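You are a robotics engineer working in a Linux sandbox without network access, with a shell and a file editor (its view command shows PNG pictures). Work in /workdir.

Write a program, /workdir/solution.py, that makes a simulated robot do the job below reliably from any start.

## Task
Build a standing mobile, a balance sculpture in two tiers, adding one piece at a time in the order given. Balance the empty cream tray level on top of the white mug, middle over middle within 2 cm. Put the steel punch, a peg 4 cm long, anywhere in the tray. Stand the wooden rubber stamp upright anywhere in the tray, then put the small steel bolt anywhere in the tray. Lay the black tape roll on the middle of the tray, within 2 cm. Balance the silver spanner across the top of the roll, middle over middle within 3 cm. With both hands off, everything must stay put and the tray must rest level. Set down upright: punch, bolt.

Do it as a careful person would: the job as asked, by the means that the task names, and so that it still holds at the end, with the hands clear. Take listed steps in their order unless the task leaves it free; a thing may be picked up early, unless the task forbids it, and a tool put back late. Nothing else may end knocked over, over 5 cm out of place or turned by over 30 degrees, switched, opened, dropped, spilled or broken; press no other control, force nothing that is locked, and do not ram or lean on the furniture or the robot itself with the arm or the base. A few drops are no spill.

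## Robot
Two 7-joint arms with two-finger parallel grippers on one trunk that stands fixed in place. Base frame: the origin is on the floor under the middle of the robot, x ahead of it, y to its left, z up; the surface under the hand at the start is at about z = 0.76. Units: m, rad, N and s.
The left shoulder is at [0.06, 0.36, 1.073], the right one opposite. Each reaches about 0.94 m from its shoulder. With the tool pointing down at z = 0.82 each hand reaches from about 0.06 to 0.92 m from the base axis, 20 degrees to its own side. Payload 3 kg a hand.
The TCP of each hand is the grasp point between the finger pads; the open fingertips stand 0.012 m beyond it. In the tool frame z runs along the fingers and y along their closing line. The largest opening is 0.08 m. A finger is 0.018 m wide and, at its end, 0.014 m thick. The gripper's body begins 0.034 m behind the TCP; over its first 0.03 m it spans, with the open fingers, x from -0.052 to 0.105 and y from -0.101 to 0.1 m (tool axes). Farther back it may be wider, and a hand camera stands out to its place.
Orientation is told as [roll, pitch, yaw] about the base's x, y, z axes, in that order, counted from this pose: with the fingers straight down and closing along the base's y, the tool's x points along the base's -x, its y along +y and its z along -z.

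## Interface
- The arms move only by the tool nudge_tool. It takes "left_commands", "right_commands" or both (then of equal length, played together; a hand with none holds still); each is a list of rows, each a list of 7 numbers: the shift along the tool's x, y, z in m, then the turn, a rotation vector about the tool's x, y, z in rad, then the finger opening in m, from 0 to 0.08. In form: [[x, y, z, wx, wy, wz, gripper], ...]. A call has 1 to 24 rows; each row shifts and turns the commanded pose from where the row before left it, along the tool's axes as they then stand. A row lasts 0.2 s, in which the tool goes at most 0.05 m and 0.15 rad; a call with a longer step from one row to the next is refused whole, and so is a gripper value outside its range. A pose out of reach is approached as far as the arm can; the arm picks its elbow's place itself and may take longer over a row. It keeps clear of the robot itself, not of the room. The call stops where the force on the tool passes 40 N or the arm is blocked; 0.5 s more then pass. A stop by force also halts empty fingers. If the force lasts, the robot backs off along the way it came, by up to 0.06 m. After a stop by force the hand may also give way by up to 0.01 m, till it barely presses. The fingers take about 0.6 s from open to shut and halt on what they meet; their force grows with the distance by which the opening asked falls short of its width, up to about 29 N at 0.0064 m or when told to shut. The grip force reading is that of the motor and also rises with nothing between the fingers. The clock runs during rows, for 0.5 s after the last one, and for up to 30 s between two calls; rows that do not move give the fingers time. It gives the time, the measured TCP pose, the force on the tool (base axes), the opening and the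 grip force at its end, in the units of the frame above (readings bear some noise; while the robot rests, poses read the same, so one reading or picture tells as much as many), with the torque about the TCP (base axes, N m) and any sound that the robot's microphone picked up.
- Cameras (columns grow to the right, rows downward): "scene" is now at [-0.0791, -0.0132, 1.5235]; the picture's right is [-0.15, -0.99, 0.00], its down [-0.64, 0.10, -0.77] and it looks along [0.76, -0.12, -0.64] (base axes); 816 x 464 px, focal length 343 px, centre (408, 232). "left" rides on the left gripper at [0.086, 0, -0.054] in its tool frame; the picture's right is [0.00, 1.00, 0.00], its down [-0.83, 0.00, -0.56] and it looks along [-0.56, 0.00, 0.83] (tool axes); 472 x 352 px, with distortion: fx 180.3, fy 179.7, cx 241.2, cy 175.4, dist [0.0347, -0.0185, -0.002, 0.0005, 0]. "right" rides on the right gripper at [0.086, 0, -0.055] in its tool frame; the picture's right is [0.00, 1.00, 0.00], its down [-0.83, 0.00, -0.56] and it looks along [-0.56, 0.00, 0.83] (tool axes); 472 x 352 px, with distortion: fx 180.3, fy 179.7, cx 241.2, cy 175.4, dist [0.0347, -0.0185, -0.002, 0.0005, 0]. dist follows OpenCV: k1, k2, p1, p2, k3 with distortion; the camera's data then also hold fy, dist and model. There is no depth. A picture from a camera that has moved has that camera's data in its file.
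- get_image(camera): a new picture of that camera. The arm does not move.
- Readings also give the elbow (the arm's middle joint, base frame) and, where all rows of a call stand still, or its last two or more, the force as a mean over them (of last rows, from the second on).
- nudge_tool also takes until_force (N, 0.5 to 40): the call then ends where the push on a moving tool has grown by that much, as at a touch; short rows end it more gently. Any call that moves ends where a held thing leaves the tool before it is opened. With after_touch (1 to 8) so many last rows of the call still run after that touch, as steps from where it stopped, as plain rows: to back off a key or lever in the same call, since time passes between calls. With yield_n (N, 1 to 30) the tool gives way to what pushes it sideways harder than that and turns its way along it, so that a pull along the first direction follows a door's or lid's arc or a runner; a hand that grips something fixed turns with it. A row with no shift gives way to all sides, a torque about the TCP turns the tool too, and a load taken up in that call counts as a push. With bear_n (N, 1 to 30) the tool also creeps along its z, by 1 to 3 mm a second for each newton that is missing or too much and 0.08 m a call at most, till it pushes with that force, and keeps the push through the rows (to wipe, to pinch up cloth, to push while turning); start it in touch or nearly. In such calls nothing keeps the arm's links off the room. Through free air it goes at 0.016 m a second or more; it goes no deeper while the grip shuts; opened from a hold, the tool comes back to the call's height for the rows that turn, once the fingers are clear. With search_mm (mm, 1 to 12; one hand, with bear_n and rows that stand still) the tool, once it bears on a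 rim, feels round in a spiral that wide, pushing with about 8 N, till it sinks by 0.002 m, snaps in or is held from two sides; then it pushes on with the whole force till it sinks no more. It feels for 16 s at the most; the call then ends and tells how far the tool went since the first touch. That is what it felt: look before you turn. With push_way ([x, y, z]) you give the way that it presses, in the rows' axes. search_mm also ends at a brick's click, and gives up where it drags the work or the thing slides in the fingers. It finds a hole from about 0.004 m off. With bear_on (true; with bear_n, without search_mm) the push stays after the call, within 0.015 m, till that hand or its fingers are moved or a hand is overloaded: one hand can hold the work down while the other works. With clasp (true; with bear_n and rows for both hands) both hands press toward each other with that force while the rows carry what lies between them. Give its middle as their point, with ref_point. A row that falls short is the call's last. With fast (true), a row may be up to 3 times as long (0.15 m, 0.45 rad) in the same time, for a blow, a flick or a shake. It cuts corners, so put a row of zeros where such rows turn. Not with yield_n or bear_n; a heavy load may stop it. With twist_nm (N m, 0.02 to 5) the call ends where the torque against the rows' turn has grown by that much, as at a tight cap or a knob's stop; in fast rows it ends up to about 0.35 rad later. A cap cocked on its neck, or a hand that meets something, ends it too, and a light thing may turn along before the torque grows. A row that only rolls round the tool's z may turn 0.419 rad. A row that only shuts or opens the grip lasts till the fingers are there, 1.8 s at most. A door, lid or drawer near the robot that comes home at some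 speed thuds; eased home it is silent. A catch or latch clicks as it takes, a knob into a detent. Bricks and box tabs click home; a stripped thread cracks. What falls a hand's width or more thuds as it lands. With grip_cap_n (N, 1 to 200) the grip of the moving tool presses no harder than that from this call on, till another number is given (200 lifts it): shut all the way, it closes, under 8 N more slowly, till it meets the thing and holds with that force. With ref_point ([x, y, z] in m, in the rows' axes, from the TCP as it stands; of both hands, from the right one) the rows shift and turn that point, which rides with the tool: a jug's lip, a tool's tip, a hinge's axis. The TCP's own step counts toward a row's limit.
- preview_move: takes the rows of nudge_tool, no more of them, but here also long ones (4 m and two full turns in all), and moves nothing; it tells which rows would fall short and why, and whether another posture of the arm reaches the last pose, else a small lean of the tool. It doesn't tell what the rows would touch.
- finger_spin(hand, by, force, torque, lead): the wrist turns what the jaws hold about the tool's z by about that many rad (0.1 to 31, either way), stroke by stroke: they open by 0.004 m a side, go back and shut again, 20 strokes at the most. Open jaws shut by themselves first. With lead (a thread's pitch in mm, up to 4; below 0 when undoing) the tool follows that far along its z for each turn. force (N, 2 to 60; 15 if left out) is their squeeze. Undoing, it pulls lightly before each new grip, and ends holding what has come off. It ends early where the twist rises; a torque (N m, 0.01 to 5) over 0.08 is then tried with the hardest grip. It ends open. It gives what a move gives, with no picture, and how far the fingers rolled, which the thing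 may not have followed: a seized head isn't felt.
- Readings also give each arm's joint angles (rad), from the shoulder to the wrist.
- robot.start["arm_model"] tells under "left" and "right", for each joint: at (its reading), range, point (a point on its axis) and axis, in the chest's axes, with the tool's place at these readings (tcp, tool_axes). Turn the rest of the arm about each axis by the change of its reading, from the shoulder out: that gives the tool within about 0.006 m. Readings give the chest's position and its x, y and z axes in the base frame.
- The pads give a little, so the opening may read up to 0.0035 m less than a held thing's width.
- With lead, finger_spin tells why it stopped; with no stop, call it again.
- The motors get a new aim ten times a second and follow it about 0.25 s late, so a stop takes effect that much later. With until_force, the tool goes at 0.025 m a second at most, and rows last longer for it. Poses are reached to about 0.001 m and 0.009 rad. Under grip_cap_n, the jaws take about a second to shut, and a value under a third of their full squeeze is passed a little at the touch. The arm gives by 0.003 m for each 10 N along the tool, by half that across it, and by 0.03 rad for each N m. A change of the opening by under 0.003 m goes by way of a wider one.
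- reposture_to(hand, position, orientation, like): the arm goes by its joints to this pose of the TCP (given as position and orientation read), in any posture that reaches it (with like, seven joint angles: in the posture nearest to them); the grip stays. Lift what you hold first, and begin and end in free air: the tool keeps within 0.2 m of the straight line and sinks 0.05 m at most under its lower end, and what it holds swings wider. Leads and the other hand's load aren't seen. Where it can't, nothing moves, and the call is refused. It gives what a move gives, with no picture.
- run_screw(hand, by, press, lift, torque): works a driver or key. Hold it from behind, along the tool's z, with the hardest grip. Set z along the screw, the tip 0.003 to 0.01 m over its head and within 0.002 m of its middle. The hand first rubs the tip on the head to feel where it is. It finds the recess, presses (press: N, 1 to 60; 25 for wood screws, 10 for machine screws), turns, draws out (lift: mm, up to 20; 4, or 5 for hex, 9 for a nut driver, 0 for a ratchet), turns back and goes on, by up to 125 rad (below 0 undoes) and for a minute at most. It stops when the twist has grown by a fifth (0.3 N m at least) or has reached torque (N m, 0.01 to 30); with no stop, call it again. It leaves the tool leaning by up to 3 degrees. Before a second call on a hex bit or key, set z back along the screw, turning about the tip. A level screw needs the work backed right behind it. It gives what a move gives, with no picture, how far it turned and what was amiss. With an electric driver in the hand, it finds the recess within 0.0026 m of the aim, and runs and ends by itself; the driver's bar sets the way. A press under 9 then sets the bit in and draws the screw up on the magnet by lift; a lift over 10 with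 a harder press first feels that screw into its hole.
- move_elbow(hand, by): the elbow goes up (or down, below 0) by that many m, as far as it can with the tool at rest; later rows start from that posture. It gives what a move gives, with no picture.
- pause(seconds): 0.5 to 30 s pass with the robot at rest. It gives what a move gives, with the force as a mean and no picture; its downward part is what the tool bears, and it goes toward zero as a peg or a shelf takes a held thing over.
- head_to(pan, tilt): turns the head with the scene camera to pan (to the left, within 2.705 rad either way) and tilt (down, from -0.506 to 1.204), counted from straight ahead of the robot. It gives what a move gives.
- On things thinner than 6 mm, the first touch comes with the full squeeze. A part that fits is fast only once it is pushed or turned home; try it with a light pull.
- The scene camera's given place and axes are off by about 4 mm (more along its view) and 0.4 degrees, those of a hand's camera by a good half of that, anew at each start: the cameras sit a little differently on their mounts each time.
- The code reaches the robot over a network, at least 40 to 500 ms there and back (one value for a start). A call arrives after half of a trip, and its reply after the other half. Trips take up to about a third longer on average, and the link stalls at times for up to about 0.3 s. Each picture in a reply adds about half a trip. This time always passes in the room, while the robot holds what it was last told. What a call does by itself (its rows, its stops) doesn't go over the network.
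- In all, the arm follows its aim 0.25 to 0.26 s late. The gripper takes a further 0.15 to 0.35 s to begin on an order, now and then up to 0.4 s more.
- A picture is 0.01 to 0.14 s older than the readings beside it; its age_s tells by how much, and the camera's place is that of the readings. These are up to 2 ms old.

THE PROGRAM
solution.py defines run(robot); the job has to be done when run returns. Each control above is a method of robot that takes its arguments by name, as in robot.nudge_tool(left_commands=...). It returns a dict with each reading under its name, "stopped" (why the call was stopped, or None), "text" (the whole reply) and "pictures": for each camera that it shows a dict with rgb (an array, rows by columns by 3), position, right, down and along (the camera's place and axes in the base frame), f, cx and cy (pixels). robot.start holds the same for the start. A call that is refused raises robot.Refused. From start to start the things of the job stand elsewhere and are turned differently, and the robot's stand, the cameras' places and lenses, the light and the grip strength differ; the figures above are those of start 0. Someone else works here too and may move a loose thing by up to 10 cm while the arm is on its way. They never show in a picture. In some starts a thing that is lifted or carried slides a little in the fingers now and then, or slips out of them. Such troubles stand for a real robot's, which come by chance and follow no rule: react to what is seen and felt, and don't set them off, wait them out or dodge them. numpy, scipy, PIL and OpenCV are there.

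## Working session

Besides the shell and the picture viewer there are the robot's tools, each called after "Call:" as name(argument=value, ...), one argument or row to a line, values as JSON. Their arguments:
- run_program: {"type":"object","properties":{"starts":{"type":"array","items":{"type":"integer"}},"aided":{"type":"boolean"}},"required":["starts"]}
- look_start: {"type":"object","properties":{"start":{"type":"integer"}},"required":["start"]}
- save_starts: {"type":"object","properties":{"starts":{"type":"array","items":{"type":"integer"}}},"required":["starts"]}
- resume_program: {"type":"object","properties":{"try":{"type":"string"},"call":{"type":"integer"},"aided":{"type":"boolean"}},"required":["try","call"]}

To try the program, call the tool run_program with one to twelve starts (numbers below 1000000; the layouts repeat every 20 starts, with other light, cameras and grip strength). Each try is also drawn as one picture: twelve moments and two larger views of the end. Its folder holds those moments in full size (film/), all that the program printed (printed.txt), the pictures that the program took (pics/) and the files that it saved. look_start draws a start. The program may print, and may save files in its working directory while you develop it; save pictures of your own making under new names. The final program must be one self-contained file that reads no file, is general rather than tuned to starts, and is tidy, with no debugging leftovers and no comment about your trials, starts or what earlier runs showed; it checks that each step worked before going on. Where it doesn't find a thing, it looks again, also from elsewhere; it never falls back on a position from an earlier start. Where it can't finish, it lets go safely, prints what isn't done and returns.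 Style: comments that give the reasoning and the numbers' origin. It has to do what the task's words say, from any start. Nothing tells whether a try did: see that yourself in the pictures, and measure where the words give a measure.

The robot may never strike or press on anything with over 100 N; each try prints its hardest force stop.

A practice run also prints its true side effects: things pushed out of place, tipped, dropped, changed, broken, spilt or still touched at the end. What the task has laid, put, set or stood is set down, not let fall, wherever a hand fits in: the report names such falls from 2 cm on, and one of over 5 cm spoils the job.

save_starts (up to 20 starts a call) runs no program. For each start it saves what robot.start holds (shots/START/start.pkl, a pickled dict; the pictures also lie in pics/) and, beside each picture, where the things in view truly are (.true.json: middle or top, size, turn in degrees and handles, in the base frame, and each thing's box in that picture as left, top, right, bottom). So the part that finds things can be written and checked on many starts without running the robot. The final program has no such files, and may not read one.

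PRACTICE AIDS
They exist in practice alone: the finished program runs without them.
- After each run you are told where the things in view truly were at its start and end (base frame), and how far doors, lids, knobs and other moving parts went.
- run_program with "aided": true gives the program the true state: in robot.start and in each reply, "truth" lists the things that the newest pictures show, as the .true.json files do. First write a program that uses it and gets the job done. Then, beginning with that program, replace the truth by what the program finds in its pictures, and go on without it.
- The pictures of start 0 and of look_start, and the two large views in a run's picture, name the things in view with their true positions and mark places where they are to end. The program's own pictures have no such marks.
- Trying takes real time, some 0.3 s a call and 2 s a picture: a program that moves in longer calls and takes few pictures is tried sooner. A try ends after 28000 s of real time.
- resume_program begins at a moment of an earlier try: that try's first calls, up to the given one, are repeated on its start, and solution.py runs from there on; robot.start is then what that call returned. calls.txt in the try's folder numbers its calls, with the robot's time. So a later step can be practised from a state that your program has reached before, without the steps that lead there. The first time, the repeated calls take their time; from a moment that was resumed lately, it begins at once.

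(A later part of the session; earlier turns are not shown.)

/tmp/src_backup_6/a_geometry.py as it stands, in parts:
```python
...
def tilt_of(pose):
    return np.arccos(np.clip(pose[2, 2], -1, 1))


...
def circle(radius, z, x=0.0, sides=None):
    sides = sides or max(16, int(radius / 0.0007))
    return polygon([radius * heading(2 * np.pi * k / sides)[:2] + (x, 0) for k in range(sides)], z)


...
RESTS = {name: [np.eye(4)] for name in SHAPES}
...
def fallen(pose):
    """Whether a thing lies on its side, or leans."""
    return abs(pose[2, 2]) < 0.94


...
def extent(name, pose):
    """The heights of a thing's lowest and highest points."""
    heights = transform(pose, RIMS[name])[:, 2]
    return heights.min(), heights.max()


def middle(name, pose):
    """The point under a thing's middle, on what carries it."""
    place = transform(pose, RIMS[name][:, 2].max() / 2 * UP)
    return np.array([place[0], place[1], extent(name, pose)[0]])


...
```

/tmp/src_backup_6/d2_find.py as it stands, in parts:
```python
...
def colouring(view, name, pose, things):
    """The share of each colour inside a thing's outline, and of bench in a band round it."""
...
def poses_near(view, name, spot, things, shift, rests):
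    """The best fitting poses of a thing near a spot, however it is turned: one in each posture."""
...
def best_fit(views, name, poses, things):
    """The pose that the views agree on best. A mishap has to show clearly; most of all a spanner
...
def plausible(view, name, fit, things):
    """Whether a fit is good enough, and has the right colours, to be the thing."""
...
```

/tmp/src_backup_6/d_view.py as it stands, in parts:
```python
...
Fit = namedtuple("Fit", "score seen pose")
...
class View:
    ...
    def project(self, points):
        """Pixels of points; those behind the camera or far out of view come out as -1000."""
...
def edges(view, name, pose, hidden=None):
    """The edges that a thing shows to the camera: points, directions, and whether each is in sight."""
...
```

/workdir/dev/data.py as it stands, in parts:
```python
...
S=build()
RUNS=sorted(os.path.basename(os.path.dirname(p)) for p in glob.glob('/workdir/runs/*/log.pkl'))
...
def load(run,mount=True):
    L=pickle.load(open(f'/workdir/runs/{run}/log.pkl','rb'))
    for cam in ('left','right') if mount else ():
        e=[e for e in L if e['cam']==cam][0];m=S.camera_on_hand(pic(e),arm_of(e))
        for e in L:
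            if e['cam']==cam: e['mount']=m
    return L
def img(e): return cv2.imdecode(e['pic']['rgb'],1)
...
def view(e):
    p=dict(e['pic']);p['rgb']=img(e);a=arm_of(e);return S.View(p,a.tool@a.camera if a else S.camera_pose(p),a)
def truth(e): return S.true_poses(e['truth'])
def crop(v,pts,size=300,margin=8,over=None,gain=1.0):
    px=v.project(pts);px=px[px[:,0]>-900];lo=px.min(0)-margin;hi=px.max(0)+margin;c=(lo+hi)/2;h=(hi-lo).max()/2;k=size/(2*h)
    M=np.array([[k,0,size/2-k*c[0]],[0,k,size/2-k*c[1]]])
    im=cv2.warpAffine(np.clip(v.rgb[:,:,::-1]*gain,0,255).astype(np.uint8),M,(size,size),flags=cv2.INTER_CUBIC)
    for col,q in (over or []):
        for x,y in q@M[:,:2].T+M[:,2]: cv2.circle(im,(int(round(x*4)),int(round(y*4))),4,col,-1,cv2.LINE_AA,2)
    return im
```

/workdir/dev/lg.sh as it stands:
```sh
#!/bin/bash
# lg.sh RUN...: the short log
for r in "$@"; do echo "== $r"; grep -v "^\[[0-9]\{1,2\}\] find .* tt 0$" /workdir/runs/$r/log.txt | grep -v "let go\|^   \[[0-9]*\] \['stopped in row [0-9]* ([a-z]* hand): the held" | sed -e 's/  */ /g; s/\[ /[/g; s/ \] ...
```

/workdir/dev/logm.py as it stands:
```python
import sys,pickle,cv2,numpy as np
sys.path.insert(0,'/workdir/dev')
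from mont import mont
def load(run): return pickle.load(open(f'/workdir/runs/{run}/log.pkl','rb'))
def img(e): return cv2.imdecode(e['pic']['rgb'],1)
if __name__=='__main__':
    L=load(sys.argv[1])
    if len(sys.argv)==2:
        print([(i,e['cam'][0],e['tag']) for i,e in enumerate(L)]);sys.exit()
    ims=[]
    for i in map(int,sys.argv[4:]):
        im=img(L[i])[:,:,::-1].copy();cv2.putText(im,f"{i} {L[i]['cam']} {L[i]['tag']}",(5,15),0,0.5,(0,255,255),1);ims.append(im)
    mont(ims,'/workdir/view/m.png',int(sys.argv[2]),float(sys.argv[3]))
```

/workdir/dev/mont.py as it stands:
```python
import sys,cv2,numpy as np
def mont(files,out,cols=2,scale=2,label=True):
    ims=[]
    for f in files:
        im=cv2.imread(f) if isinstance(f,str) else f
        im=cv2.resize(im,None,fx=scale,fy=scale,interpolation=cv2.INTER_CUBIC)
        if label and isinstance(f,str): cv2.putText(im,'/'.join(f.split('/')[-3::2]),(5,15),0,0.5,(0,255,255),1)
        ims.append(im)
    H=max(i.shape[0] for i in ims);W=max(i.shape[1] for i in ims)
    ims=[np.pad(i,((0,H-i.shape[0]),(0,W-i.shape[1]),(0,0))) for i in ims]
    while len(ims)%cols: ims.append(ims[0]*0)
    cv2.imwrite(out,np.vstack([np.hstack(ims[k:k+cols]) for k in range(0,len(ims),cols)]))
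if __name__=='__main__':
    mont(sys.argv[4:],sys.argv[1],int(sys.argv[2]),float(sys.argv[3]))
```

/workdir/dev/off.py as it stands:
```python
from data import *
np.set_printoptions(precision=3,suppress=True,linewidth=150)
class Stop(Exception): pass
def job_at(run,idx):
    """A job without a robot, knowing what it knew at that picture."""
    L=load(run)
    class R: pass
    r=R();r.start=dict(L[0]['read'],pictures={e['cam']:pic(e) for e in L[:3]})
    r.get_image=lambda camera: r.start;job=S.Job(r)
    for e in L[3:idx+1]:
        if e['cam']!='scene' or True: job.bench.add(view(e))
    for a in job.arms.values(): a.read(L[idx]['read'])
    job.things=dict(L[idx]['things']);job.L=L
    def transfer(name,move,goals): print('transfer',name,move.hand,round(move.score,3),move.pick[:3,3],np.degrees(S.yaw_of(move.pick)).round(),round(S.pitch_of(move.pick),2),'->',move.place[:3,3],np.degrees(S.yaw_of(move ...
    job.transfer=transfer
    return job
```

View /workdir/view/m.png

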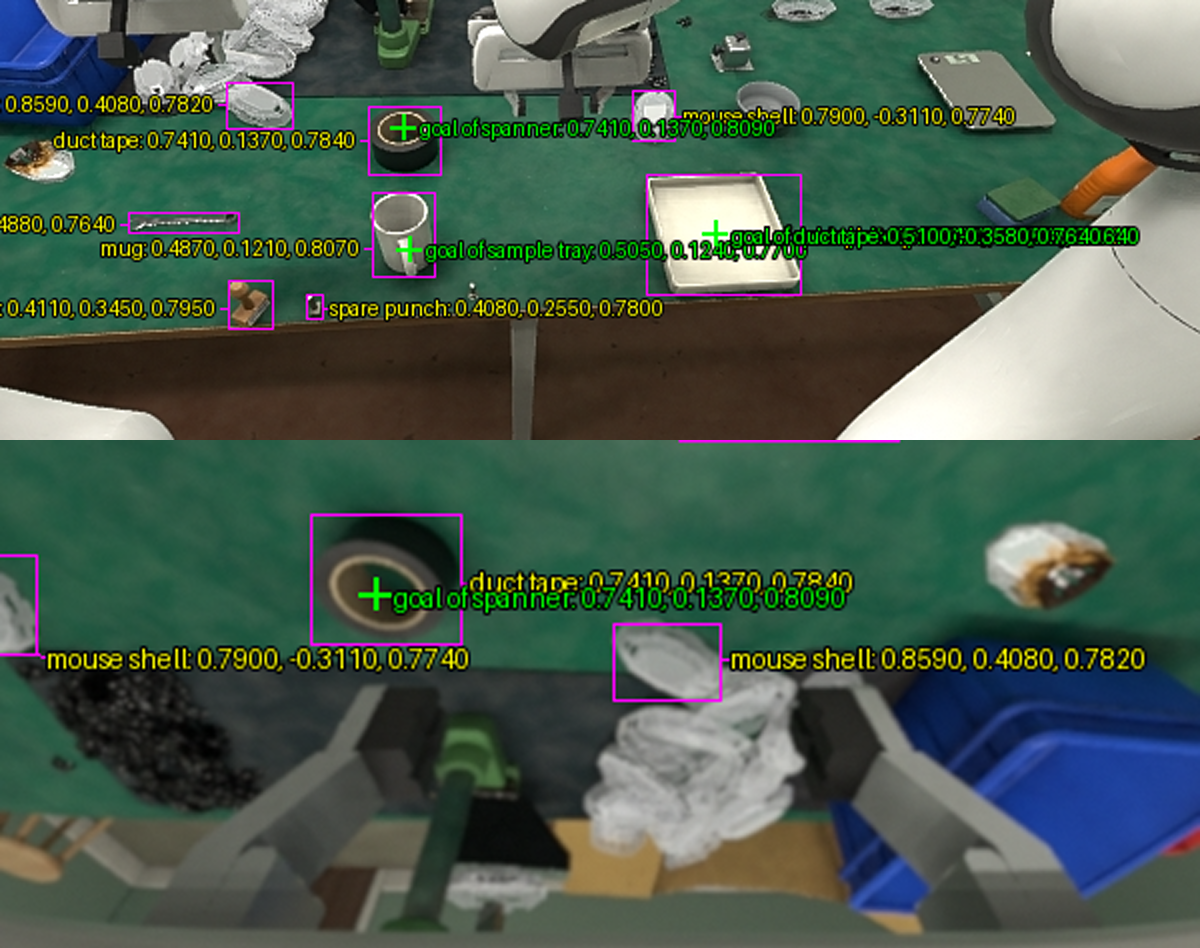

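Call:
run_program(
  starts=[110,111,112,113,114,115,116,117,118,119],
)

```text
start 110: the program ran to its end; ended at 727 s after 311 calls; force stops 0; side effects: none; picture: runs/021_start110/film.png
truly, at the start (base frame, m): sample tray middle [0.626, -0.38, 0.772], turned 90.0 degrees; mug middle [0.706, -0.161, 0.807], turned -83.0 degrees; spare punch middle [0.606, -0.098, 0.78], turned 136.0 degrees; sample tray top [0.626, -0.38, 0.764], turned 90.0 degrees; rubber stamp middle [0.673, 0.2, 0.795], turned 16.0 degrees; cover bolt middle [0.513, 0.089, 0.773], turned 52.0 degrees; duct tape middle [0.808, 0.093, 0.784], turned -93.0 degrees; spanner middle [0.703, 0.063, 0.764], turned 90.0 degrees; mouse shell middle [0.959, 0.308, 0.782], turned 62.0 degrees; mouse shell middle [0.89, -0.411, 0.774], turned -17.0 degrees
truly, at the end (base frame, m): sample tray middle [0.703, -0.142, 0.867], turned 45.0 degrees; mug middle [0.706, -0.161, 0.807], turned -83.0 degrees; spare punch middle [0.647, -0.084, 0.879], turned 123.0 degrees; sample tray top [0.703, -0.142, 0.859], turned 45.0 degrees; rubber stamp middle [0.762, -0.198, 0.894], turned -135.0 degrees; duct tape middle [0.704, -0.14, 0.883], turned -138.0 degrees; spanner middle [0.703, -0.139, 0.909], turned 46.0 degrees
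truly, parts that move: tally counter zeroing knob turns from 0 (shut) to 36000 (open) degrees: 0 at the start, 0 to 0 on the way, 0 at the end
LEFT [] cpu 141 troubles 1

start 111: the program ran to its end; ended at 698 s after 266 calls; force stops 0; side effects: none; picture: runs/021_start111/film.png
truly, at the start (base frame, m): sample tray middle [0.559, -0.3, 0.772], turned 90.0 degrees; mug middle [0.576, -0.11, 0.807], turned 77.0 degrees; spare punch middle [0.52, 0.372, 0.78], turned 20.0 degrees; sample tray top [0.559, -0.3, 0.764], turned 90.0 degrees; rubber stamp middle [0.465, 0.336, 0.795], turned -6.0 degrees; cover bolt middle [0.447, 0.073, 0.773], turned -69.0 degrees; duct tape middle [0.795, -0.012, 0.784], turned -4.0 degrees; spanner middle [0.665, 0.165, 0.764], turned 90.0 degrees
truly, at the end (base frame, m): sample tray middle [0.575, -0.13, 0.867], turned 60.0 degrees; spare punch middle [0.573, 0.188, 0.78], turned 179.0 degrees; sample tray top [0.575, -0.13, 0.859], turned 60.0 degrees; rubber stamp middle [0.465, 0.336, 0.795], turned -6.0 degrees; cover bolt middle [0.447, 0.073, 0.773], turned -69.0 degrees; duct tape middle [0.795, -0.012, 0.784], turned -4.0 degrees; spanner middle [0.665, 0.165, 0.764], turned 90.0 degrees; sponge middle [0.58, -0.9, 0.776]; degreaser spray trigger middle [0.585, -1.06, 0.94], turned to -0.0 degrees (shut 0.0, open 20.0)
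truly, parts that move: tally counter key slides from 0 (shut) to 7 (open) mm: -0 at the start, -0 to -0 on the way, -0 at the end; tally counter zeroing knob turns from 0 (shut) to 36000 (open) degrees: 0 at the start, 0 to 0 on the way, 0 at the end; bench scale tare button slides from 0 (shut) to 2 (open) mm: -0 at the start, -0 to -0 on the way, -0 at the end; degreaser spray trigger turns from 0 (shut) to 20 (open) degrees: -0 at the start, -0 to -0 on the way, -0 at the end
Stuck: the bolt can't be found.
LEFT ['punch', 'stamp', 'bolt', 'roll', 'spanner'] cpu 262 troubles 6

start 112: the program ran to its end; ended at 636 s after 304 calls; force stops 0; side effects: none; picture: runs/021_start112/film.png
truly, at the start (base frame, m): sample tray middle [0.667, -0.354, 0.772], turned 90.0 degrees; mug middle [0.553, -0.098, 0.807], turned 22.0 degrees; spare punch middle [0.661, 0.241, 0.78], turned -179.0 degrees; sample tray top [0.667, -0.354, 0.764], turned 90.0 degrees; rubber stamp middle [0.625, 0.023, 0.795], turned 150.0 degrees; cover bolt middle [0.503, 0.04, 0.773], turned 165.0 degrees; duct tape middle [0.868, 0.161, 0.784], turned -90.0 degrees; spanner middle [0.632, 0.403, 0.764], turned 90.0 degrees; mouse shell middle [0.89, -0.361, 0.774], turned -17.0 degrees; button insert middle [0.996, -0.303, 0.798], turned 172.0 degrees; button insert middle [1.001, -0.226, 0.768], turned -2.0 degrees; button insert middle [1.006, -0.254, 0.78], turned 133.0 degrees; mouse shell middle [0.959, 0.358, 0.782], turned 62.0 degrees; button insert middle [0.998, -0.288, 0.773], turned -106.0 degrees
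truly, at the end (base frame, m): sample tray middle [0.537, -0.105, 0.867], turned 60.0 degrees; spare punch middle [0.468, -0.063, 0.879], turned -155.0 degrees; rubber stamp middle [0.607, -0.145, 0.894], turned -120.0 degrees; cover bolt middle [0.513, -0.025, 0.872], turned 58.0 degrees; duct tape middle [0.537, -0.105, 0.883], turned -45.0 degrees; spanner middle [0.537, -0.107, 0.909], turned -142.0 degrees
LEFT [] cpu 117 troubles 1

start 113: the program ran to its end; ended at 422 s after 194 calls; force stops 0; side effects: none; picture: runs/021_start113/film.png
truly, at the start (base frame, m): sample tray middle [0.556, -0.467, 0.772], turned 90.0 degrees; mug middle [0.532, -0.068, 0.807], turned 128.0 degrees; spare punch middle [0.606, 0.276, 0.78], turned 14.0 degrees; sample tray top [0.556, -0.467, 0.764], turned 90.0 degrees; rubber stamp middle [0.537, 0.22, 0.795], turned -102.0 degrees; cover bolt middle [0.595, 0.193, 0.773], turned -16.0 degrees; duct tape middle [0.841, 0.079, 0.784], turned -1.0 degrees; spanner middle [0.685, 0.395, 0.764], turned 90.0 degrees
truly, at the end (base frame, m): sample tray middle [0.544, -0.081, 0.867], turned 60.0 degrees; spare punch middle [0.474, -0.038, 0.879], turned 120.0 degrees; rubber stamp middle [0.614, -0.118, 0.894], turned -121.0 degrees; cover bolt middle [0.465, -0.097, 0.872], turned -15.0 degrees; duct tape middle [0.546, -0.079, 0.883], turned -76.0 degrees; spanner middle [0.545, -0.077, 0.909], turned 60.0 degrees; sponge middle [0.58, -0.9, 0.776]; degreaser spray trigger middle [0.585, -1.06, 0.94], turned to -0.0 degrees (shut 0.0, open 20.0)
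truly, parts that move: tally counter key slides from 0 (shut) to 7 (open) mm: -0 at the start, -0 to -0 on the way, -0 at the end; tally counter zeroing knob turns from 0 (shut) to 36000 (open) degrees: 0 at the start, 0 to 0 on the way, 0 at the end; degreaser spray trigger turns from 0 (shut) to 20 (open) degrees: -0 at the start, -0 to -0 on the way, -0 at the end
LEFT [] cpu 97 troubles 1

start 114: the program ran to its end; ended at 487 s after 225 calls; force stops 0; side effects: none; picture: runs/021_start114/film.png
truly, at the start (base frame, m): sample tray middle [0.543, -0.473, 0.772], turned 90.0 degrees; mug middle [0.591, -0.223, 0.807], turned 173.0 degrees; spare punch middle [0.494, -0.075, 0.78], turned -120.0 degrees; sample tray top [0.543, -0.473, 0.764], turned 90.0 degrees; rubber stamp middle [0.554, -0.047, 0.795], turned -78.0 degrees; cover bolt middle [0.619, 0.146, 0.773], turned 12.0 degrees; duct tape middle [0.717, 0.056, 0.784], turned 180.0 degrees; spanner middle [0.554, 0.382, 0.764], turned 90.0 degrees
truly, at the end (base frame, m): sample tray middle [0.606, -0.227, 0.867], turned 90.0 degrees; mug middle [0.591, -0.223, 0.807], turned 173.0 degrees; rubber stamp middle [0.523, -0.225, 0.894], turned -89.0 degrees; duct tape middle [0.605, -0.227, 0.883], turned -135.0 degrees; spanner middle [0.605, -0.228, 0.909], turned 91.0 degrees
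LEFT [] cpu 98 troubles 0

start 115: the program ran to its end; ended at 502 s after 228 calls; force stops 0; side effects: none; picture: runs/021_start115/film.png
truly, at the start (base frame, m): sample tray middle [0.63, -0.456, 0.772], turned 90.0 degrees; mug middle [0.672, -0.124, 0.807], turned 103.0 degrees; spare punch middle [0.479, -0.003, 0.78], turned -10.0 degrees; sample tray top [0.63, -0.456, 0.764], turned 90.0 degrees; rubber stamp middle [0.653, 0.262, 0.795], turned -145.0 degrees; cover bolt middle [0.636, 0.104, 0.773], turned -33.0 degrees; duct tape middle [0.828, 0.08, 0.784], turned -93.0 degrees; spanner middle [0.517, 0.345, 0.764], turned 90.0 degrees; mouse shell middle [0.84, -0.361, 0.774], turned -17.0 degrees
truly, at the end (base frame, m): sample tray middle [0.677, -0.141, 0.867], turned 90.0 degrees; mug middle [0.672, -0.124, 0.807], turned 103.0 degrees; rubber stamp middle [0.594, -0.141, 0.894], turned -90.0 degrees; duct tape middle [0.677, -0.14, 0.883], turned -90.0 degrees; spanner middle [0.677, -0.142, 0.909], turned 90.0 degrees; sponge middle [0.58, -0.9, 0.776]; degreaser spray trigger middle [0.585, -1.06, 0.94], turned to -0.0 degrees (shut 0.0, open 20.0)
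truly, parts that move: tally counter key slides from 0 (shut) to 7 (open) mm: -0 at the start, -0 to -0 on the way, -0 at the end; tally counter zeroing knob turns from 0 (shut) to 36000 (open) degrees: 0 at the start, 0 to 0 on the way, 0 at the end; degreaser spray trigger turns from 0 (shut) to 20 (open) degrees: -0 at the start, -0 to -0 on the way, -0 at the end
LEFT [] cpu 96 troubles 1

start 116: the program ran to its end; ended at 452 s after 222 calls; force stops 0; side effects: none; picture: runs/021_start116/film.png
truly, at the start (base frame, m): sample tray middle [0.046, -0.807, 0.772], turned 45.0 degrees; mug middle [0.389, -0.533, 0.807], turned -64.0 degrees; spare punch middle [0.48, -0.291, 0.78], turned -116.0 degrees; sample tray top [0.046, -0.807, 0.764], turned 45.0 degrees; rubber stamp middle [0.656, -0.365, 0.795], turned 46.0 degrees; cover bolt middle [0.513, -0.499, 0.773], turned -74.0 degrees; duct tape middle [0.673, -0.646, 0.786], turned 41.0 degrees; spanner middle [0.742, -0.153, 0.764], turned 45.0 degrees; counting dish middle [0.191, -1.054, 0.781], turned 45.0 degrees; mouse shell middle [0.339, -0.92, 0.774], turned -62.0 degrees
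truly, at the end (base frame, m): sample tray middle [0.383, -0.512, 0.867], turned 151.0 degrees; mug middle [0.389, -0.533, 0.807], turned -64.0 degrees; spare punch middle [0.423, -0.444, 0.879], turned 170.0 degrees; sample tray top [0.383, -0.512, 0.859], turned 151.0 degrees; rubber stamp middle [0.34, -0.585, 0.894], turned -31.0 degrees; cover bolt middle [0.461, -0.49, 0.872], turned 75.0 degrees; duct tape middle [0.383, -0.513, 0.883], turned -19.0 degrees; spanner middle [0.382, -0.512, 0.909], turned -30.0 degrees; mouse shell middle [0.339, -0.92, 0.774], turned -62.0 degrees; button insert middle [0.454, -0.954, 0.798], turned 127.0 degrees; button insert middle [0.451, -0.96, 0.792], turned 116.0 degrees; button insert middle [0.495, -0.927, 0.78], turned 88.0 degrees; button insert middle [0.466, -0.945, 0.773], turned -151.0 degrees; button insert middle [0.448, -0.977, 0.787], turned -69.0 degrees; button insert middle [0.495, -0.932, 0.775], turned 11.0 degrees; button insert middle [0.512, -0.903, 0.768], turned -47.0 degrees
truly, parts that move: press ram slides from 0 (shut) to 31 (open) mm: 0 at the start, 0 to 0 on the way, 0 at the end; tally counter key slides from 0 (shut) to 7 (open) mm: -0 at the start, -0 to -0 on the way, -0 at the end
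LEFT [] cpu 86 troubles 1

start 117: the program ran to its end; ended at 705 s after 299 calls; force stops 0; side effects: none; picture: runs/021_start117/film.png
truly, at the start (base frame, m): sample tray middle [0.523, -0.363, 0.772], turned 90.0 degrees; mug middle [0.624, -0.027, 0.807], turned -15.0 degrees; spare punch middle [0.535, 0.261, 0.78], turned -78.0 degrees; sample tray top [0.523, -0.363, 0.764], turned 90.0 degrees; rubber stamp middle [0.488, -0.009, 0.795], turned 89.0 degrees; cover bolt middle [0.475, 0.194, 0.773], turned 105.0 degrees; duct tape middle [0.742, 0.109, 0.784], turned 179.0 degrees; spanner middle [0.407, 0.061, 0.764], turned 90.0 degrees; mouse shell middle [0.859, 0.308, 0.782], turned 62.0 degrees; mouse shell middle [0.79, -0.411, 0.774], turned -17.0 degrees; button insert middle [0.896, -0.353, 0.798], turned 172.0 degrees; button insert middle [0.906, -0.304, 0.78], turned 133.0 degrees; button insert middle [0.901, -0.276, 0.768], turned -2.0 degrees; button insert middle [0.899, -0.359, 0.792], turned 161.0 degrees; button insert middle [0.912, -0.272, 0.771], turned -179.0 degrees; button insert middle [0.898, -0.338, 0.773], turned -106.0 degrees
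truly, at the end (base frame, m): sample tray middle [0.603, -0.024, 0.867], turned 91.0 degrees; spare punch middle [0.682, -0.022, 0.879], turned -78.0 degrees; rubber stamp middle [0.519, -0.025, 0.894], turned 90.0 degrees; cover bolt middle [0.662, -0.08, 0.872], turned 149.0 degrees; duct tape middle [0.603, -0.022, 0.883], turned 178.0 degrees; spanner middle [0.603, -0.02, 0.909], turned 91.0 degrees; sponge middle [0.53, -0.95, 0.776]
LEFT [] cpu 118 troubles 2

start 118: the program ran to its end; ended at 471 s after 216 calls; force stops 0; side effects: none; picture: runs/021_start118/film.png
truly, at the start (base frame, m): sample tray middle [0.539, -0.319, 0.772], turned 90.0 degrees; mug middle [0.505, -0.14, 0.807], turned 169.0 degrees; spare punch middle [0.553, 0.129, 0.78], turned -128.0 degrees; sample tray top [0.539, -0.319, 0.764], turned 90.0 degrees; rubber stamp middle [0.628, 0.106, 0.795], turned 115.0 degrees; cover bolt middle [0.523, -0.01, 0.773], turned -59.0 degrees; duct tape middle [0.805, 0.19, 0.784], turned -90.0 degrees; spanner middle [0.477, 0.163, 0.764], turned 90.0 degrees; mouse shell middle [0.909, 0.358, 0.782], turned 62.0 degrees
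truly, at the end (base frame, m): sample tray middle [0.524, -0.145, 0.867], turned 75.0 degrees; spare punch middle [0.446, -0.125, 0.879], turned -129.0 degrees; sample tray top [0.524, -0.145, 0.859], turned 75.0 degrees; rubber stamp middle [0.599, -0.166, 0.894], turned 74.0 degrees; cover bolt middle [0.479, -0.076, 0.872], turned 63.0 degrees; duct tape middle [0.524, -0.147, 0.883], turned -30.0 degrees; spanner middle [0.523, -0.147, 0.909], turned 76.0 degrees; sponge middle [0.58, -0.9, 0.776]; degreaser spray trigger middle [0.586, -1.06, 0.94], turned to -0.0 degrees (shut 0.0, open 20.0)
truly, parts that move: degreaser spray trigger turns from 0 (shut) to 20 (open) degrees: -0 at the start, -0 to -0 on the way, -0 at the end
LEFT [] cpu 88 troubles 0

start 119: the program ran to its end; ended at 385 s after 185 calls; force stops 0; side effects: none; picture: runs/021_start119/film.png
truly, at the start (base frame, m): sample tray middle [0.577, -0.428, 0.772], turned 90.0 degrees; mug middle [0.478, -0.093, 0.807], turned 83.0 degrees; spare punch middle [0.681, 0.02, 0.78], turned -176.0 degrees; sample tray top [0.577, -0.428, 0.764], turned 90.0 degrees; rubber stamp middle [0.475, 0.337, 0.795], turned -42.0 degrees; cover bolt middle [0.535, 0.055, 0.773], turned 110.0 degrees; duct tape middle [0.877, 0.082, 0.784], turned -5.0 degrees; spanner middle [0.483, 0.485, 0.764], turned 90.0 degrees
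truly, at the end (base frame, m): sample tray middle [0.476, -0.111, 0.867], turned 60.0 degrees; spare punch middle [0.545, -0.151, 0.879], turned 154.0 degrees; rubber stamp middle [0.404, -0.07, 0.894], turned -120.0 degrees; cover bolt middle [0.501, -0.191, 0.872], turned 125.0 degrees; duct tape middle [0.477, -0.111, 0.883], turned -69.0 degrees; spanner middle [0.476, -0.109, 0.909], turned 61.0 degrees; sponge middle [0.58, -0.9, 0.776]
truly, parts that move: tally counter key slides from 0 (shut) to 7 (open) mm: -0 at the start, -0 to -0 on the way, -0 at the end; tally counter zeroing knob turns from 0 (shut) to 36000 (open) degrees: 0 at the start, 0 to 0 on the way, 0 at the end
LEFT [] cpu 85 troubles 0
```

```bash
cd /workdir; W=130 dev/lg.sh 021_start111; grep -h "Looking" runs/021_start11[0235-7]/log.txt; cd dev; python - <<'E'
from data import *
L=load('021_start111',False)
print([(i,e['tag'][:22]) for i,e in enumerate(L) if 'bolt' in e['tag']][:60])
E
cat pick.py
```

```text
== 021_start111
[15] find tray pics 9-9 
[17] find mug pics 10-10 
[19] find roll pics 11-11 
[23] find stamp pics 12-12 
[25] find spanner pics 13-13 
[27] find punch pics 14-14 
[29] find bolt pics 15-15 
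[31] take tray right 0.033 pick [0.558 -0.394 0.779] yaw -0 -> [0.525 -0.208 0.874] yaw -30
[55] set_down tray pics 23-23 
[55] take punch left 0.022 pick [0.52 0.373 0.788] yaw 30 pitch 0.45 -> [0.54 0.47 0.788] yaw -15 pitch 0.45
! the punch slipped out of the hand.
 [68] pic 26 hand at [0.521 0.374 0.816]
[72] find stamp pics 27-27 
[78] find punch pics 28-29 
[78] take punch left 0.022 pick [0.52 0.372 0.788] yaw -135 pitch -0.55 -> [0.63 0.41 0.788] yaw -0 pitch -0.55
! the punch has slid in the fingers.
 [92] pic 33 hand at [0.519 0.372 0.817]
[92] put_down punch
[103] set_down punch pics 36-36 
[103] take punch left 0.023 pick [0.632 0.41 0.788] yaw -30 -> [0.505 -0.09 0.887] yaw -30
! the punch slipped out of the hand.
 [117] pic 40 hand at [0.558 0.112 0.864]
[120] find spanner pics 41-41 
[127] find punch pics 42-44 
[168] find bolt pics 45-60 
[168] take bolt right 0.034 pick [0.559 -0.861 0.773] yaw 19 -> [0.546 -0.844 0.773] yaw 45
! the bolt isn't where it was.
 [174] pic 62 hand at [0.556 -0.857 0.801]
[186] find bolt pics 63-66 
[186] take bolt right 0.034 pick [0.556 -0.862 0.773] yaw 19 -> [0.546 -0.844 0.773] yaw 45
! the right hand was stopped in row 4 (right hand): the force on the tool changed by as much as was asked; the commanded pose now 
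 [194] pic 68 hand at [0.557 -0.855 0.797]
[211] find bolt pics 69-74 
[211] take bolt right 0.018 pick [0.576 -0.855 0.776] yaw 26 pitch -0.55 -> [0.604 -0.843 0.782] yaw 60 pitch 0.98
! the bolt isn't where it was.
 [215] pic 75 hand at [0.576 -0.854 0.881]
Stuck: the bolt can't be found.
LEFT ['punch', 'stamp', 'bolt', 'roll', 'spanner'] cpu 262
Looking again: the spanner slipped out of the hand.
Looking again: the punch slipped out of the hand.
Looking again: the spanner slipped out of the hand.
Looking again: the roll isn't where it was.
Looking again: the spanner isn't where it was.
Looking again: the bolt has slid in the fingers.
Looking again: the left hand was stopped in row 4 (left hand): the force on the tool changed by as much as was asked; the commanded pose now lies on the row's line, as far along as the tool got.
[(15, 'close_view:bolt find'), (45, 'close_view:bolt find'), (46, 'close_view:bolt find'), (47, 'close_view:bolt confir'), (48, 'close_view:bolt find'), (49, 'close_view:bolt find'), (50, 'close_view:bolt find'), (52, 'close_view:bolt find'), (53, 'close_view:bolt find'), (55, 'close_view:bolt find'), (56, 'close_view:bolt confir'), (57, 'close_view:bolt find'), (58, 'close_view:bolt find'), (59, 'close_view:bolt find'), (60, 'close_view:bolt confir'), (61, 'sight:bolt take'), (62, 'sight:bolt take'), (63, 'close_view:bolt find'), (64, 'close_view:bolt confir'), (65, 'close_view:bolt find'), (66, 'close_view:bolt confir'), (67, 'sight:bolt take'), (68, 'sight:bolt take'), (69, 'close_view:bolt find'), (70, 'close_view:bolt confir'), (71, 'close_view:bolt find'), (72, 'close_view:bolt find'), (73, 'close_view:bolt find'), (74, 'close_view:bolt confir'), (75, 'sight:bolt take'), (76, 'close_view:bolt find'), (77, 'close_view:bolt confir'), (78, 'close_view:bolt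 find'), (79, 'close_view:bolt find'), (80, 'close_view:bolt confir'), (81, 'close_view:bolt find'), (82, 'close_view:bolt find'), (83, 'close_view:bolt confir'), (84, 'close_view:bolt find'), (85, 'close_view:bolt find'), (86, 'close_view:bolt find'), (87, 'close_view:bolt find'), (88, 'close_view:bolt find'), (89, 'close_view:bolt find'), (90, 'close_view:bolt find'), (91, 'close_view:bolt confir'), (92, 'close_view:bolt find'), (93, 'close_view:bolt find'), (94, 'close_view:bolt find'), (95, 'close_view:bolt find')]
import sys
from logm import *
ims=[]
for spec in sys.argv[3:]:
    run,idx=spec.split(':');L=load(run)
    for i in map(int,idx.split(',')):
        im=img(L[i])[:,:,::-1].copy();cv2.putText(im,f"{run[4:]} {i} {L[i]['cam']} {L[i]['tag']}",(5,15),0,0.5,(0,255,255),1);ims.append(im)
mont(ims,'/workdir/view/m.png',int(sys.argv[1]),float(sys.argv[2]))
```

```bash
cd /workdir/dev; export OMP_NUM_THREADS=1; cat > ov.py <<'E'
"""ov.py cols scale RUN:i,j,... : pictures with the believed things overlaid"""
from data import *
ims=[]
for spec in sys.argv[3:]:
    run,idx=spec.split(':');L=load(run)
    for i in map(int,idx.split(',')):
        v=view(L[i]);im=img(L[i])[:,:,::-1].copy()
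        for n,p in L[i]['things'].items():
            try: pts,d,ok=S.edges(v,n,p)
            except Exception: continue
            for x,y in v.project(pts[ok])[::2]: cv2.circle(im,(int(x*4),int(y*4)),2,(0,0,255),-1,cv2.LINE_AA,2)
        cv2.putText(im,f"{run[4:]} {i} {L[i]['cam']} {L[i]['tag']}",(5,15),0,0.5,(0,255,255),1);ims.append(cv2.resize(im,(472,352)))
mont(ims,'/workdir/view/m.png',int(sys.argv[1]),float(sys.argv[2]))
E
python ov.py 3 0.9 021_start111:15,44,45,46,47,48,55,60,61
```

```text
(no output)
```

View /workdir/view/m.png

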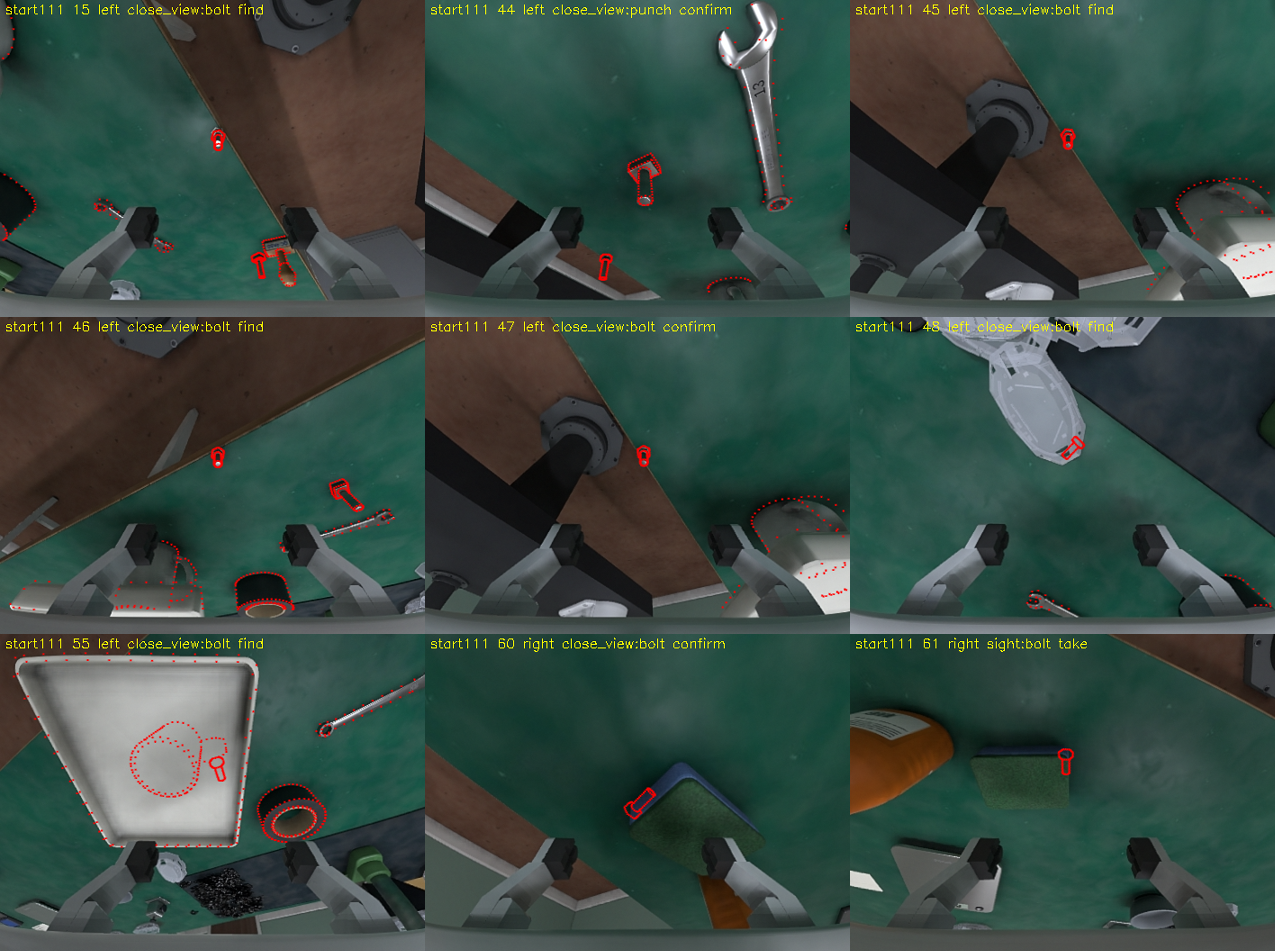

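```bash
cd /workdir/dev; export OMP_NUM_THREADS=1; cat > t1.py <<'E'
from off import *
run='021_start111';L=load(run);ims=[]
for i in (15,45,46,47,48,55,56,59,60,61,62,63,64,65,66,73,74,76,77,79,80,82,83,90,91):
    v=view(L[i]);th=L[i]['things'];lead=th['bolt']
    f=S.best_fit([v],'bolt',list(S.poses_near(v,'bolt',S.middle('bolt',lead),th,0.016,S.RESTS['bolt']))+[lead],th)
    ins,ba=S.colouring(v,'bolt',f.pose,th)
    print(i,L[i]['tag'][-8:],S.middle('bolt',f.pose),'tilt %.0f score %.2f seen %.2f'%(np.degrees(S.tilt_of(f.pose)),f.score,f.seen),{k:round(float(x),2) for k,x in ins.items()},round(float(ba),2),S.plausible(v,'bolt',f,th))
    pts,d,ok=S.edges(v,'bolt',f.pose)
    ims.append(crop(v,pts,160,10))
mont(ims,'/workdir/view/m.png',8,1.0)
E
python t1.py
```

```text
15 olt find [0.447 0.073 0.76 ] tilt 0 score 0.43 seen 1.00 {'bench': 0.09, 'wood': 0.01, 'pale': 0.75} 0.63 True
45 olt find [0.448 0.072 0.76 ] tilt 0 score 0.48 seen 1.00 {'bench': 0.32, 'wood': 0.01, 'pale': 0.58} 0.55 False
46 olt find [0.448 0.073 0.76 ] tilt 0 score 0.46 seen 1.00 {'bench': 0.1, 'wood': 0.02, 'pale': 0.63} 0.68 True
47  confirm [0.447 0.073 0.76 ] tilt 0 score 0.47 seen 1.00 {'bench': 0.28, 'wood': 0.02, 'pale': 0.58} 0.54 False
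48 olt find [0.888 0.31  0.76 ] tilt 96 score 0.23 seen 1.00 {'bench': 0.09, 'wood': 0.0, 'pale': 0.91} 0.38 False
55 olt find [ 0.593 -0.046  0.859] tilt 0 score 0.28 seen 1.00 {'bench': 0.0, 'wood': 0.0, 'pale': 0.0} 0.0 True
56  confirm [ 0.586 -0.044  0.859] tilt 96 score 0.21 seen 1.00 {'bench': 0.0, 'wood': 0.0, 'pale': 0.0} 0.0 False
59 olt find [ 0.549 -0.863  0.76 ] tilt 96 score 0.35 seen 1.00 {'bench': 0.11, 'wood': 0.0, 'pale': 0.75} 0.86 True
60  confirm [ 0.551 -0.864  0.76 ] tilt 96 score 0.30 seen 1.00 {'bench': 0.04, 'wood': 0.0, 'pale': 0.54} 0.8 True
61 olt take [ 0.539 -0.872  0.76 ] tilt 96 score 0.29 seen 1.00 {'bench': 0.36, 'wood': 0.0, 'pale': 0.13} 0.91 True
62 olt take [ 0.547 -0.876  0.76 ] tilt 96 score 0.29 seen 1.00 {'bench': 0.02, 'wood': 0.0, 'pale': 0.28} 0.73 True
63 olt find [ 0.541 -0.872  0.76 ] tilt 96 score 0.29 seen 1.00 {'bench': 0.3, 'wood': 0.0, 'pale': 0.18} 0.9 True
64  confirm [ 0.536 -0.887  0.76 ] tilt 180 score 0.29 seen 1.00 {'bench': 0.85, 'wood': 0.0, 'pale': 0.03} 0.85 False
65 olt find [ 0.546 -0.865  0.76 ] tilt 96 score 0.36 seen 1.00 {'bench': 0.12, 'wood': 0.0, 'pale': 0.65} 0.86 True
66  confirm [ 0.559 -0.86   0.76 ] tilt 96 score 0.34 seen 1.00 {'bench': 0.06, 'wood': 0.0, 'pale': 0.62} 0.76 True
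73 olt find [ 0.581 -0.851  0.76 ] tilt 96 score 0.35 seen 1.00 {'bench': 0.13, 'wood': 0.0, 'pale': 0.79} 0.84 True
74  confirm [ 0.583 -0.855  0.76 ] tilt 96 score 0.30 seen 1.00 {'bench': 0.0, 'wood': 0.0, 'pale': 0.87} 0.79 True
76 olt find [ 0.579 -0.852  0.76 ] tilt 96 score 0.29 seen 1.00 {'bench': 0.14, 'wood': 0.0, 'pale': 0.75} 0.88 True
77  confirm [ 0.584 -0.836  0.76 ] tilt 96 score 0.26 seen 1.00 {'bench': 1.0, 'wood': 0.0, 'pale': 0.0} 0.93 False
79 olt find [ 0.549 -0.865  0.76 ] tilt 96 score 0.35 seen 1.00 {'bench': 0.11, 'wood': 0.0, 'pale': 0.65} 0.83 True
80  confirm [ 0.545 -0.877  0.76 ] tilt 96 score 0.27 seen 1.00 {'bench': 0.12, 'wood': 0.0, 'pale': 0.21} 0.7 False
82 olt find [ 0.596 -0.86   0.76 ] tilt 96 score 0.34 seen 1.00 {'bench': 0.11, 'wood': 0.0, 'pale': 0.75} 0.82 True
83  confirm [ 0.579 -0.853  0.76 ] tilt 96 score 0.31 seen 1.00 {'bench': 0.06, 'wood': 0.0, 'pale': 0.84} 0.82 True
90 olt find [ 0.579 -0.853  0.76 ] tilt 96 score 0.27 seen 1.00 {'bench': 0.13, 'wood': 0.0, 'pale': 0.72} 0.88 True
91  confirm [ 0.584 -0.836  0.76 ] tilt 96 score 0.24 seen 1.00 {'bench': 1.0, 'wood': 0.0, 'pale': 0.0} 0.94 False
```

View /workdir/view/m.png

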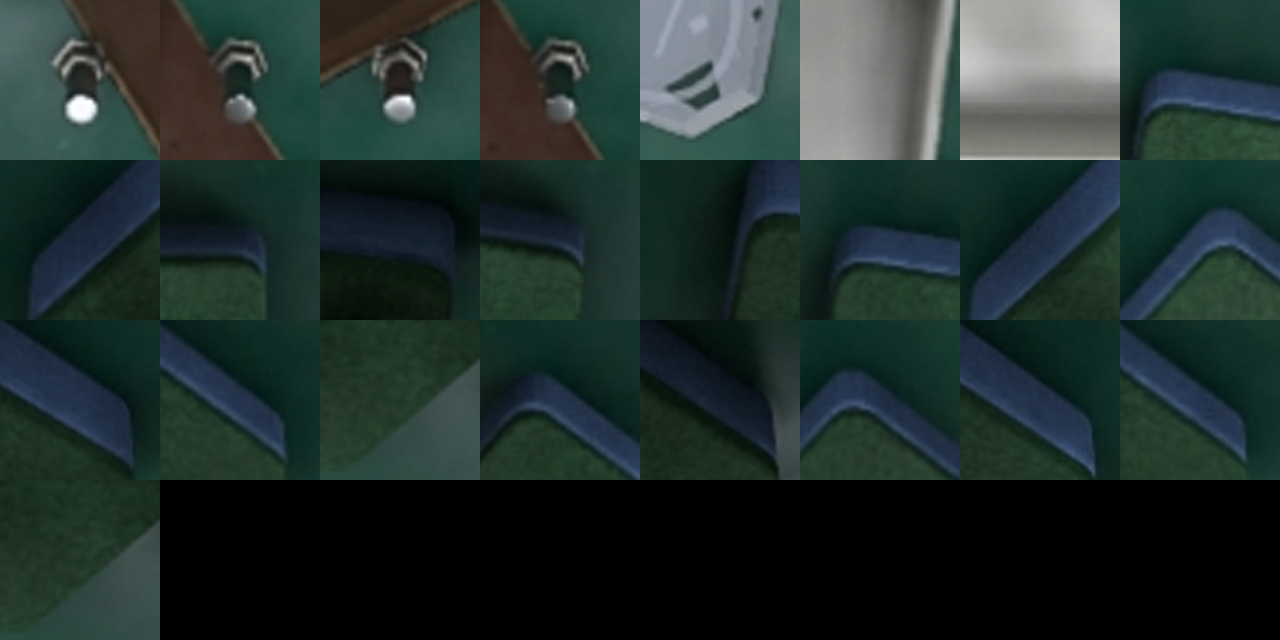

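```bash
cd /workdir/dev; export OMP_NUM_THREADS=1; cat > pd.py <<'E'
"""peg dataset: best single-view fit of each close view, with whether it is the real thing"""
from data import *
import time
part=int(sys.argv[1]);rng=np.random.default_rng(part);out=[]
for run in [r for r in RUNS if r>='010'][part::2]:
    L=load(run)
    for i,e in enumerate(L):
        t=e['tag'].split(' ')[0].split(':')
        if t[0] not in('close_view','inspect','set_down') or t[-1] not in S.PEGS or t[-1] not in e['things']: continue
        n=t[-1];th=e['things'];lead=th[n];T=truth(e)
        if e['truth'] is None:
            real=not(run=='021_start111' and i>47 and n=='bolt')
            if real and not(i<20 or t[0]=='set_down' or 'confirm' in e['tag'] or run=='021_start111'): continue
            c=None
        else:
            c=T[n][0][:3,3] if n in T else np.full(3,9.)
            real=np.linalg.norm(c[:2]-S.middle(n,lead)[:2])<0.03
        if real and not S.fallen(lead) and run!='021_start111' and rng.random()<0.65: continue
        v=view(e)
        f=S.best_fit([v],n,list(S.poses_near(v,n,S.middle(n,lead),th,0.016,S.RESTS[n]))+[lead],th)
        if c is not None:
            d=np.linalg.norm(c[:2]-S.middle(n,f.pose)[:2]);real=d<0.008
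            if 0.008<=d<0.03: continue
        out.append((run,i,n,real,f.score,f.seen,f.pose))
    pickle.dump(out,open(f'/tmp/pd{part}.pkl','wb'))
print(len(out))
E
(timeout 1500 python pd.py 0 > /tmp/pd0.txt 2>&1 &) ; timeout 570 python pd.py 1; cat /tmp/pd0.txt
```

```text
80
```

```bash
cd /workdir/dev; export OMP_NUM_THREADS=1; sleep 20; cat /tmp/pd0.txt; ls ../runs | tr '\n' ' '; cat > pd2.py <<'E'
from data import *
D=pickle.load(open('/tmp/pd0.pkl','rb'))+pickle.load(open('/tmp/pd1.pkl','rb'));last=None;rows=[]
for run,i,n,real,score,seen,pose in D:
    if run!=last: L=load(run);last=run
    v=view(L[i]);th=L[i]['things'];ins,ba=S.colouring(v,n,pose,th)
    rows.append((n,real,S.extent(n,pose)[0]>0.763,round(float(score),2),round(float(seen),2),round(float(ba),2),round(float(ins['pale']),2),round(float(ins['bench']),2),int(np.degrees(S.tilt_of(pose))),run,i,S.plausible(v,n,S.Fit(score,seen,pose),th)))
pickle.dump(rows,open('/tmp/rows.pkl','wb'))
for n in S.PEGS:
  for up in (False,True):
    T=sorted([r for r in rows if r[0]==n and r[1] and r[2]==up],key=lambda r:r[3]);F=sorted([r for r in rows if r[0]==n and not r[1] and r[2]==up],key=lambda r:-r[3])
    print(n,'tray' if up else 'bench','true',len(T),'median',T[len(T)//2][3] if T else 0,'false',len(F))
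    for r in T[:7]: print('  T',*r[3:])
    for r in sorted(T,key=lambda r:r[5])[:4]*(not up): print('  t',*r[3:])
    for r in [r for r in F if r[-2:]!=() and not(r[9]=='021_start111' and r[10]>62)][:6]: print('  F',*r[3:])
E
python pd2.py
```

```text
002_start0 003_start0 004_start0 005_start0 005_start1 005_start10 005_start16 005_start7 005_start8 006_start22 006_start23 006_start24 006_start25 006_start26 006_start27 006_start29 006_start31 006_start32 006_start33 006_start34 006_start35 007_start0 008_start0 009_start0 010_start17 010_start18 010_start19 010_start23 010_start24 010_start27 011_start17 012_start2 012_start3 012_start4 012_start5 013_start11 013_start4 013_start6 013_start9 014_start44 014_start48 014_start51 014_start56 015_start41 015_start51 015_start56 015_start76 016_start40 016_start42 016_start45 016_start46 016_start47 016_start50 017_start40 017_start42 017_start45 017_start46 017_start47 017_start50 018_start40 018_start45 018_start46 018_start47 018_start50 019_start100 019_start101 019_start102 019_start103 019_start104 019_start105 019_start106 019_start107 019_start108 019_start109 020_start4 021_start110 021_start111 021_start112 021_start113 021_start114 021_start115 021_start116 021_start117 021_start118 021_start119 punch bench true 36 median 0.64 false 1
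  T 0.38 1.0 1.0 0.76 0.23 101 012_start3 47 False
  T 0.54 1.0 1.0 0.53 0.42 101 013_start4 23 True
  T 0.56 1.0 1.0 0.66 0.26 0 014_start51 13 True
  T 0.56 1.0 1.0 0.54 0.38 0 019_start103 21 True
  T 0.56 1.0 1.0 0.67 0.25 0 015_start51 38 True
  T 0.58 1.0 1.0 0.72 0.21 0 014_start44 21 True
  T 0.58 1.0 0.99 0.68 0.19 0 015_start41 14 True
  t 0.66 1.0 0.79 0.99 0.01 0 013_start4 13 True
  t 0.65 1.0 0.84 0.76 0.11 0 014_start44 14 True
  t 0.58 1.0 0.86 0.76 0.13 0 017_start46 14 True
  t 0.6 1.0 0.92 0.71 0.15 0 019_start105 14 True
  F 0.44 1.0 0.71 0.58 0.41 101 014_start44 13 True
punch tray true 33 median 0.56 false 0
  T 0.42 0.81 0.0 0.0 0.0 0 018_start50 129 True
  T 0.46 1.0 0.0 0.0 0.0 0 018_start50 42 True
  T 0.46 1.0 0.0 0.0 0.0 0 010_start27 29 True
  T 0.46 1.0 0.0 0.0 0.0 0 013_start9 110 True
  T 0.49 1.0 0.0 0.0 0.0 0 012_start3 64 True
  T 0.5 1.0 0.0 0.0 0.0 0 018_start47 87 True
  T 0.51 1.0 0.0 0.0 0.0 0 010_start18 35 True
bolt bench true 81 median 0.47 false 17
  T 0.37 1.0 1.0 0.7 0.28 96 013_start6 79 True
  T 0.38 1.0 0.62 0.82 0.07 0 015_start51 15 True
  T 0.4 1.0 0.64 0.74 0.05 0 014_start51 140 True
  T 0.41 1.0 0.97 0.84 0.14 0 014_start44 27 True
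  T 0.42 1.0 1.0 0.66 0.26 0 010_start19 82 True
  T 0.43 1.0 0.68 0.81 0.06 0 014_start51 20 True
  T 0.43 1.0 0.51 0.68 0.2 0 014_start51 139 False
  t 0.58 1.0 0.46 0.39 0.49 0 014_start51 144 False
  t 0.43 1.0 0.51 0.68 0.2 0 014_start51 139 False
  t 0.44 1.0 0.59 0.81 0.05 0 014_start51 16 False
  t 0.38 1.0 0.62 0.82 0.07 0 015_start51 15 True
  F 0.33 1.0 0.53 0.9 0.1 179 014_start51 154 False
  F 0.32 1.0 0.45 0.81 0.19 0 014_start51 152 False
  F 0.32 1.0 0.07 0.89 0.11 0 014_start51 155 False
  F 0.32 1.0 0.65 0.1 0.9 96 014_start51 156 True
  F 0.31 1.0 0.94 0.0 1.0 180 014_start51 147 False
  F 0.3 1.0 0.62 0.03 0.95 96 014_start51 15 False
bolt tray true 48 median 0.45 false 1
  T 0.29 1.0 0.0 0.0 0.0 0 016_start40 76 True
  T 0.36 1.0 0.0 0.0 0.0 0 018_start46 80 True
  T 0.37 1.0 0.0 0.0 0.0 0 019_start100 62 True
  T 0.38 1.0 0.0 0.0 0.0 0 016_start47 88 True
  T 0.38 1.0 0.0 0.0 0.0 0 017_start42 51 True
  T 0.38 1.0 0.0 0.0 0.0 0 017_start46 56 True
  T 0.39 1.0 0.0 0.0 0.0 0 019_start103 65 True
  F 0.3 1.0 0.22 0.0 0.0 96 014_start51 17 False
```

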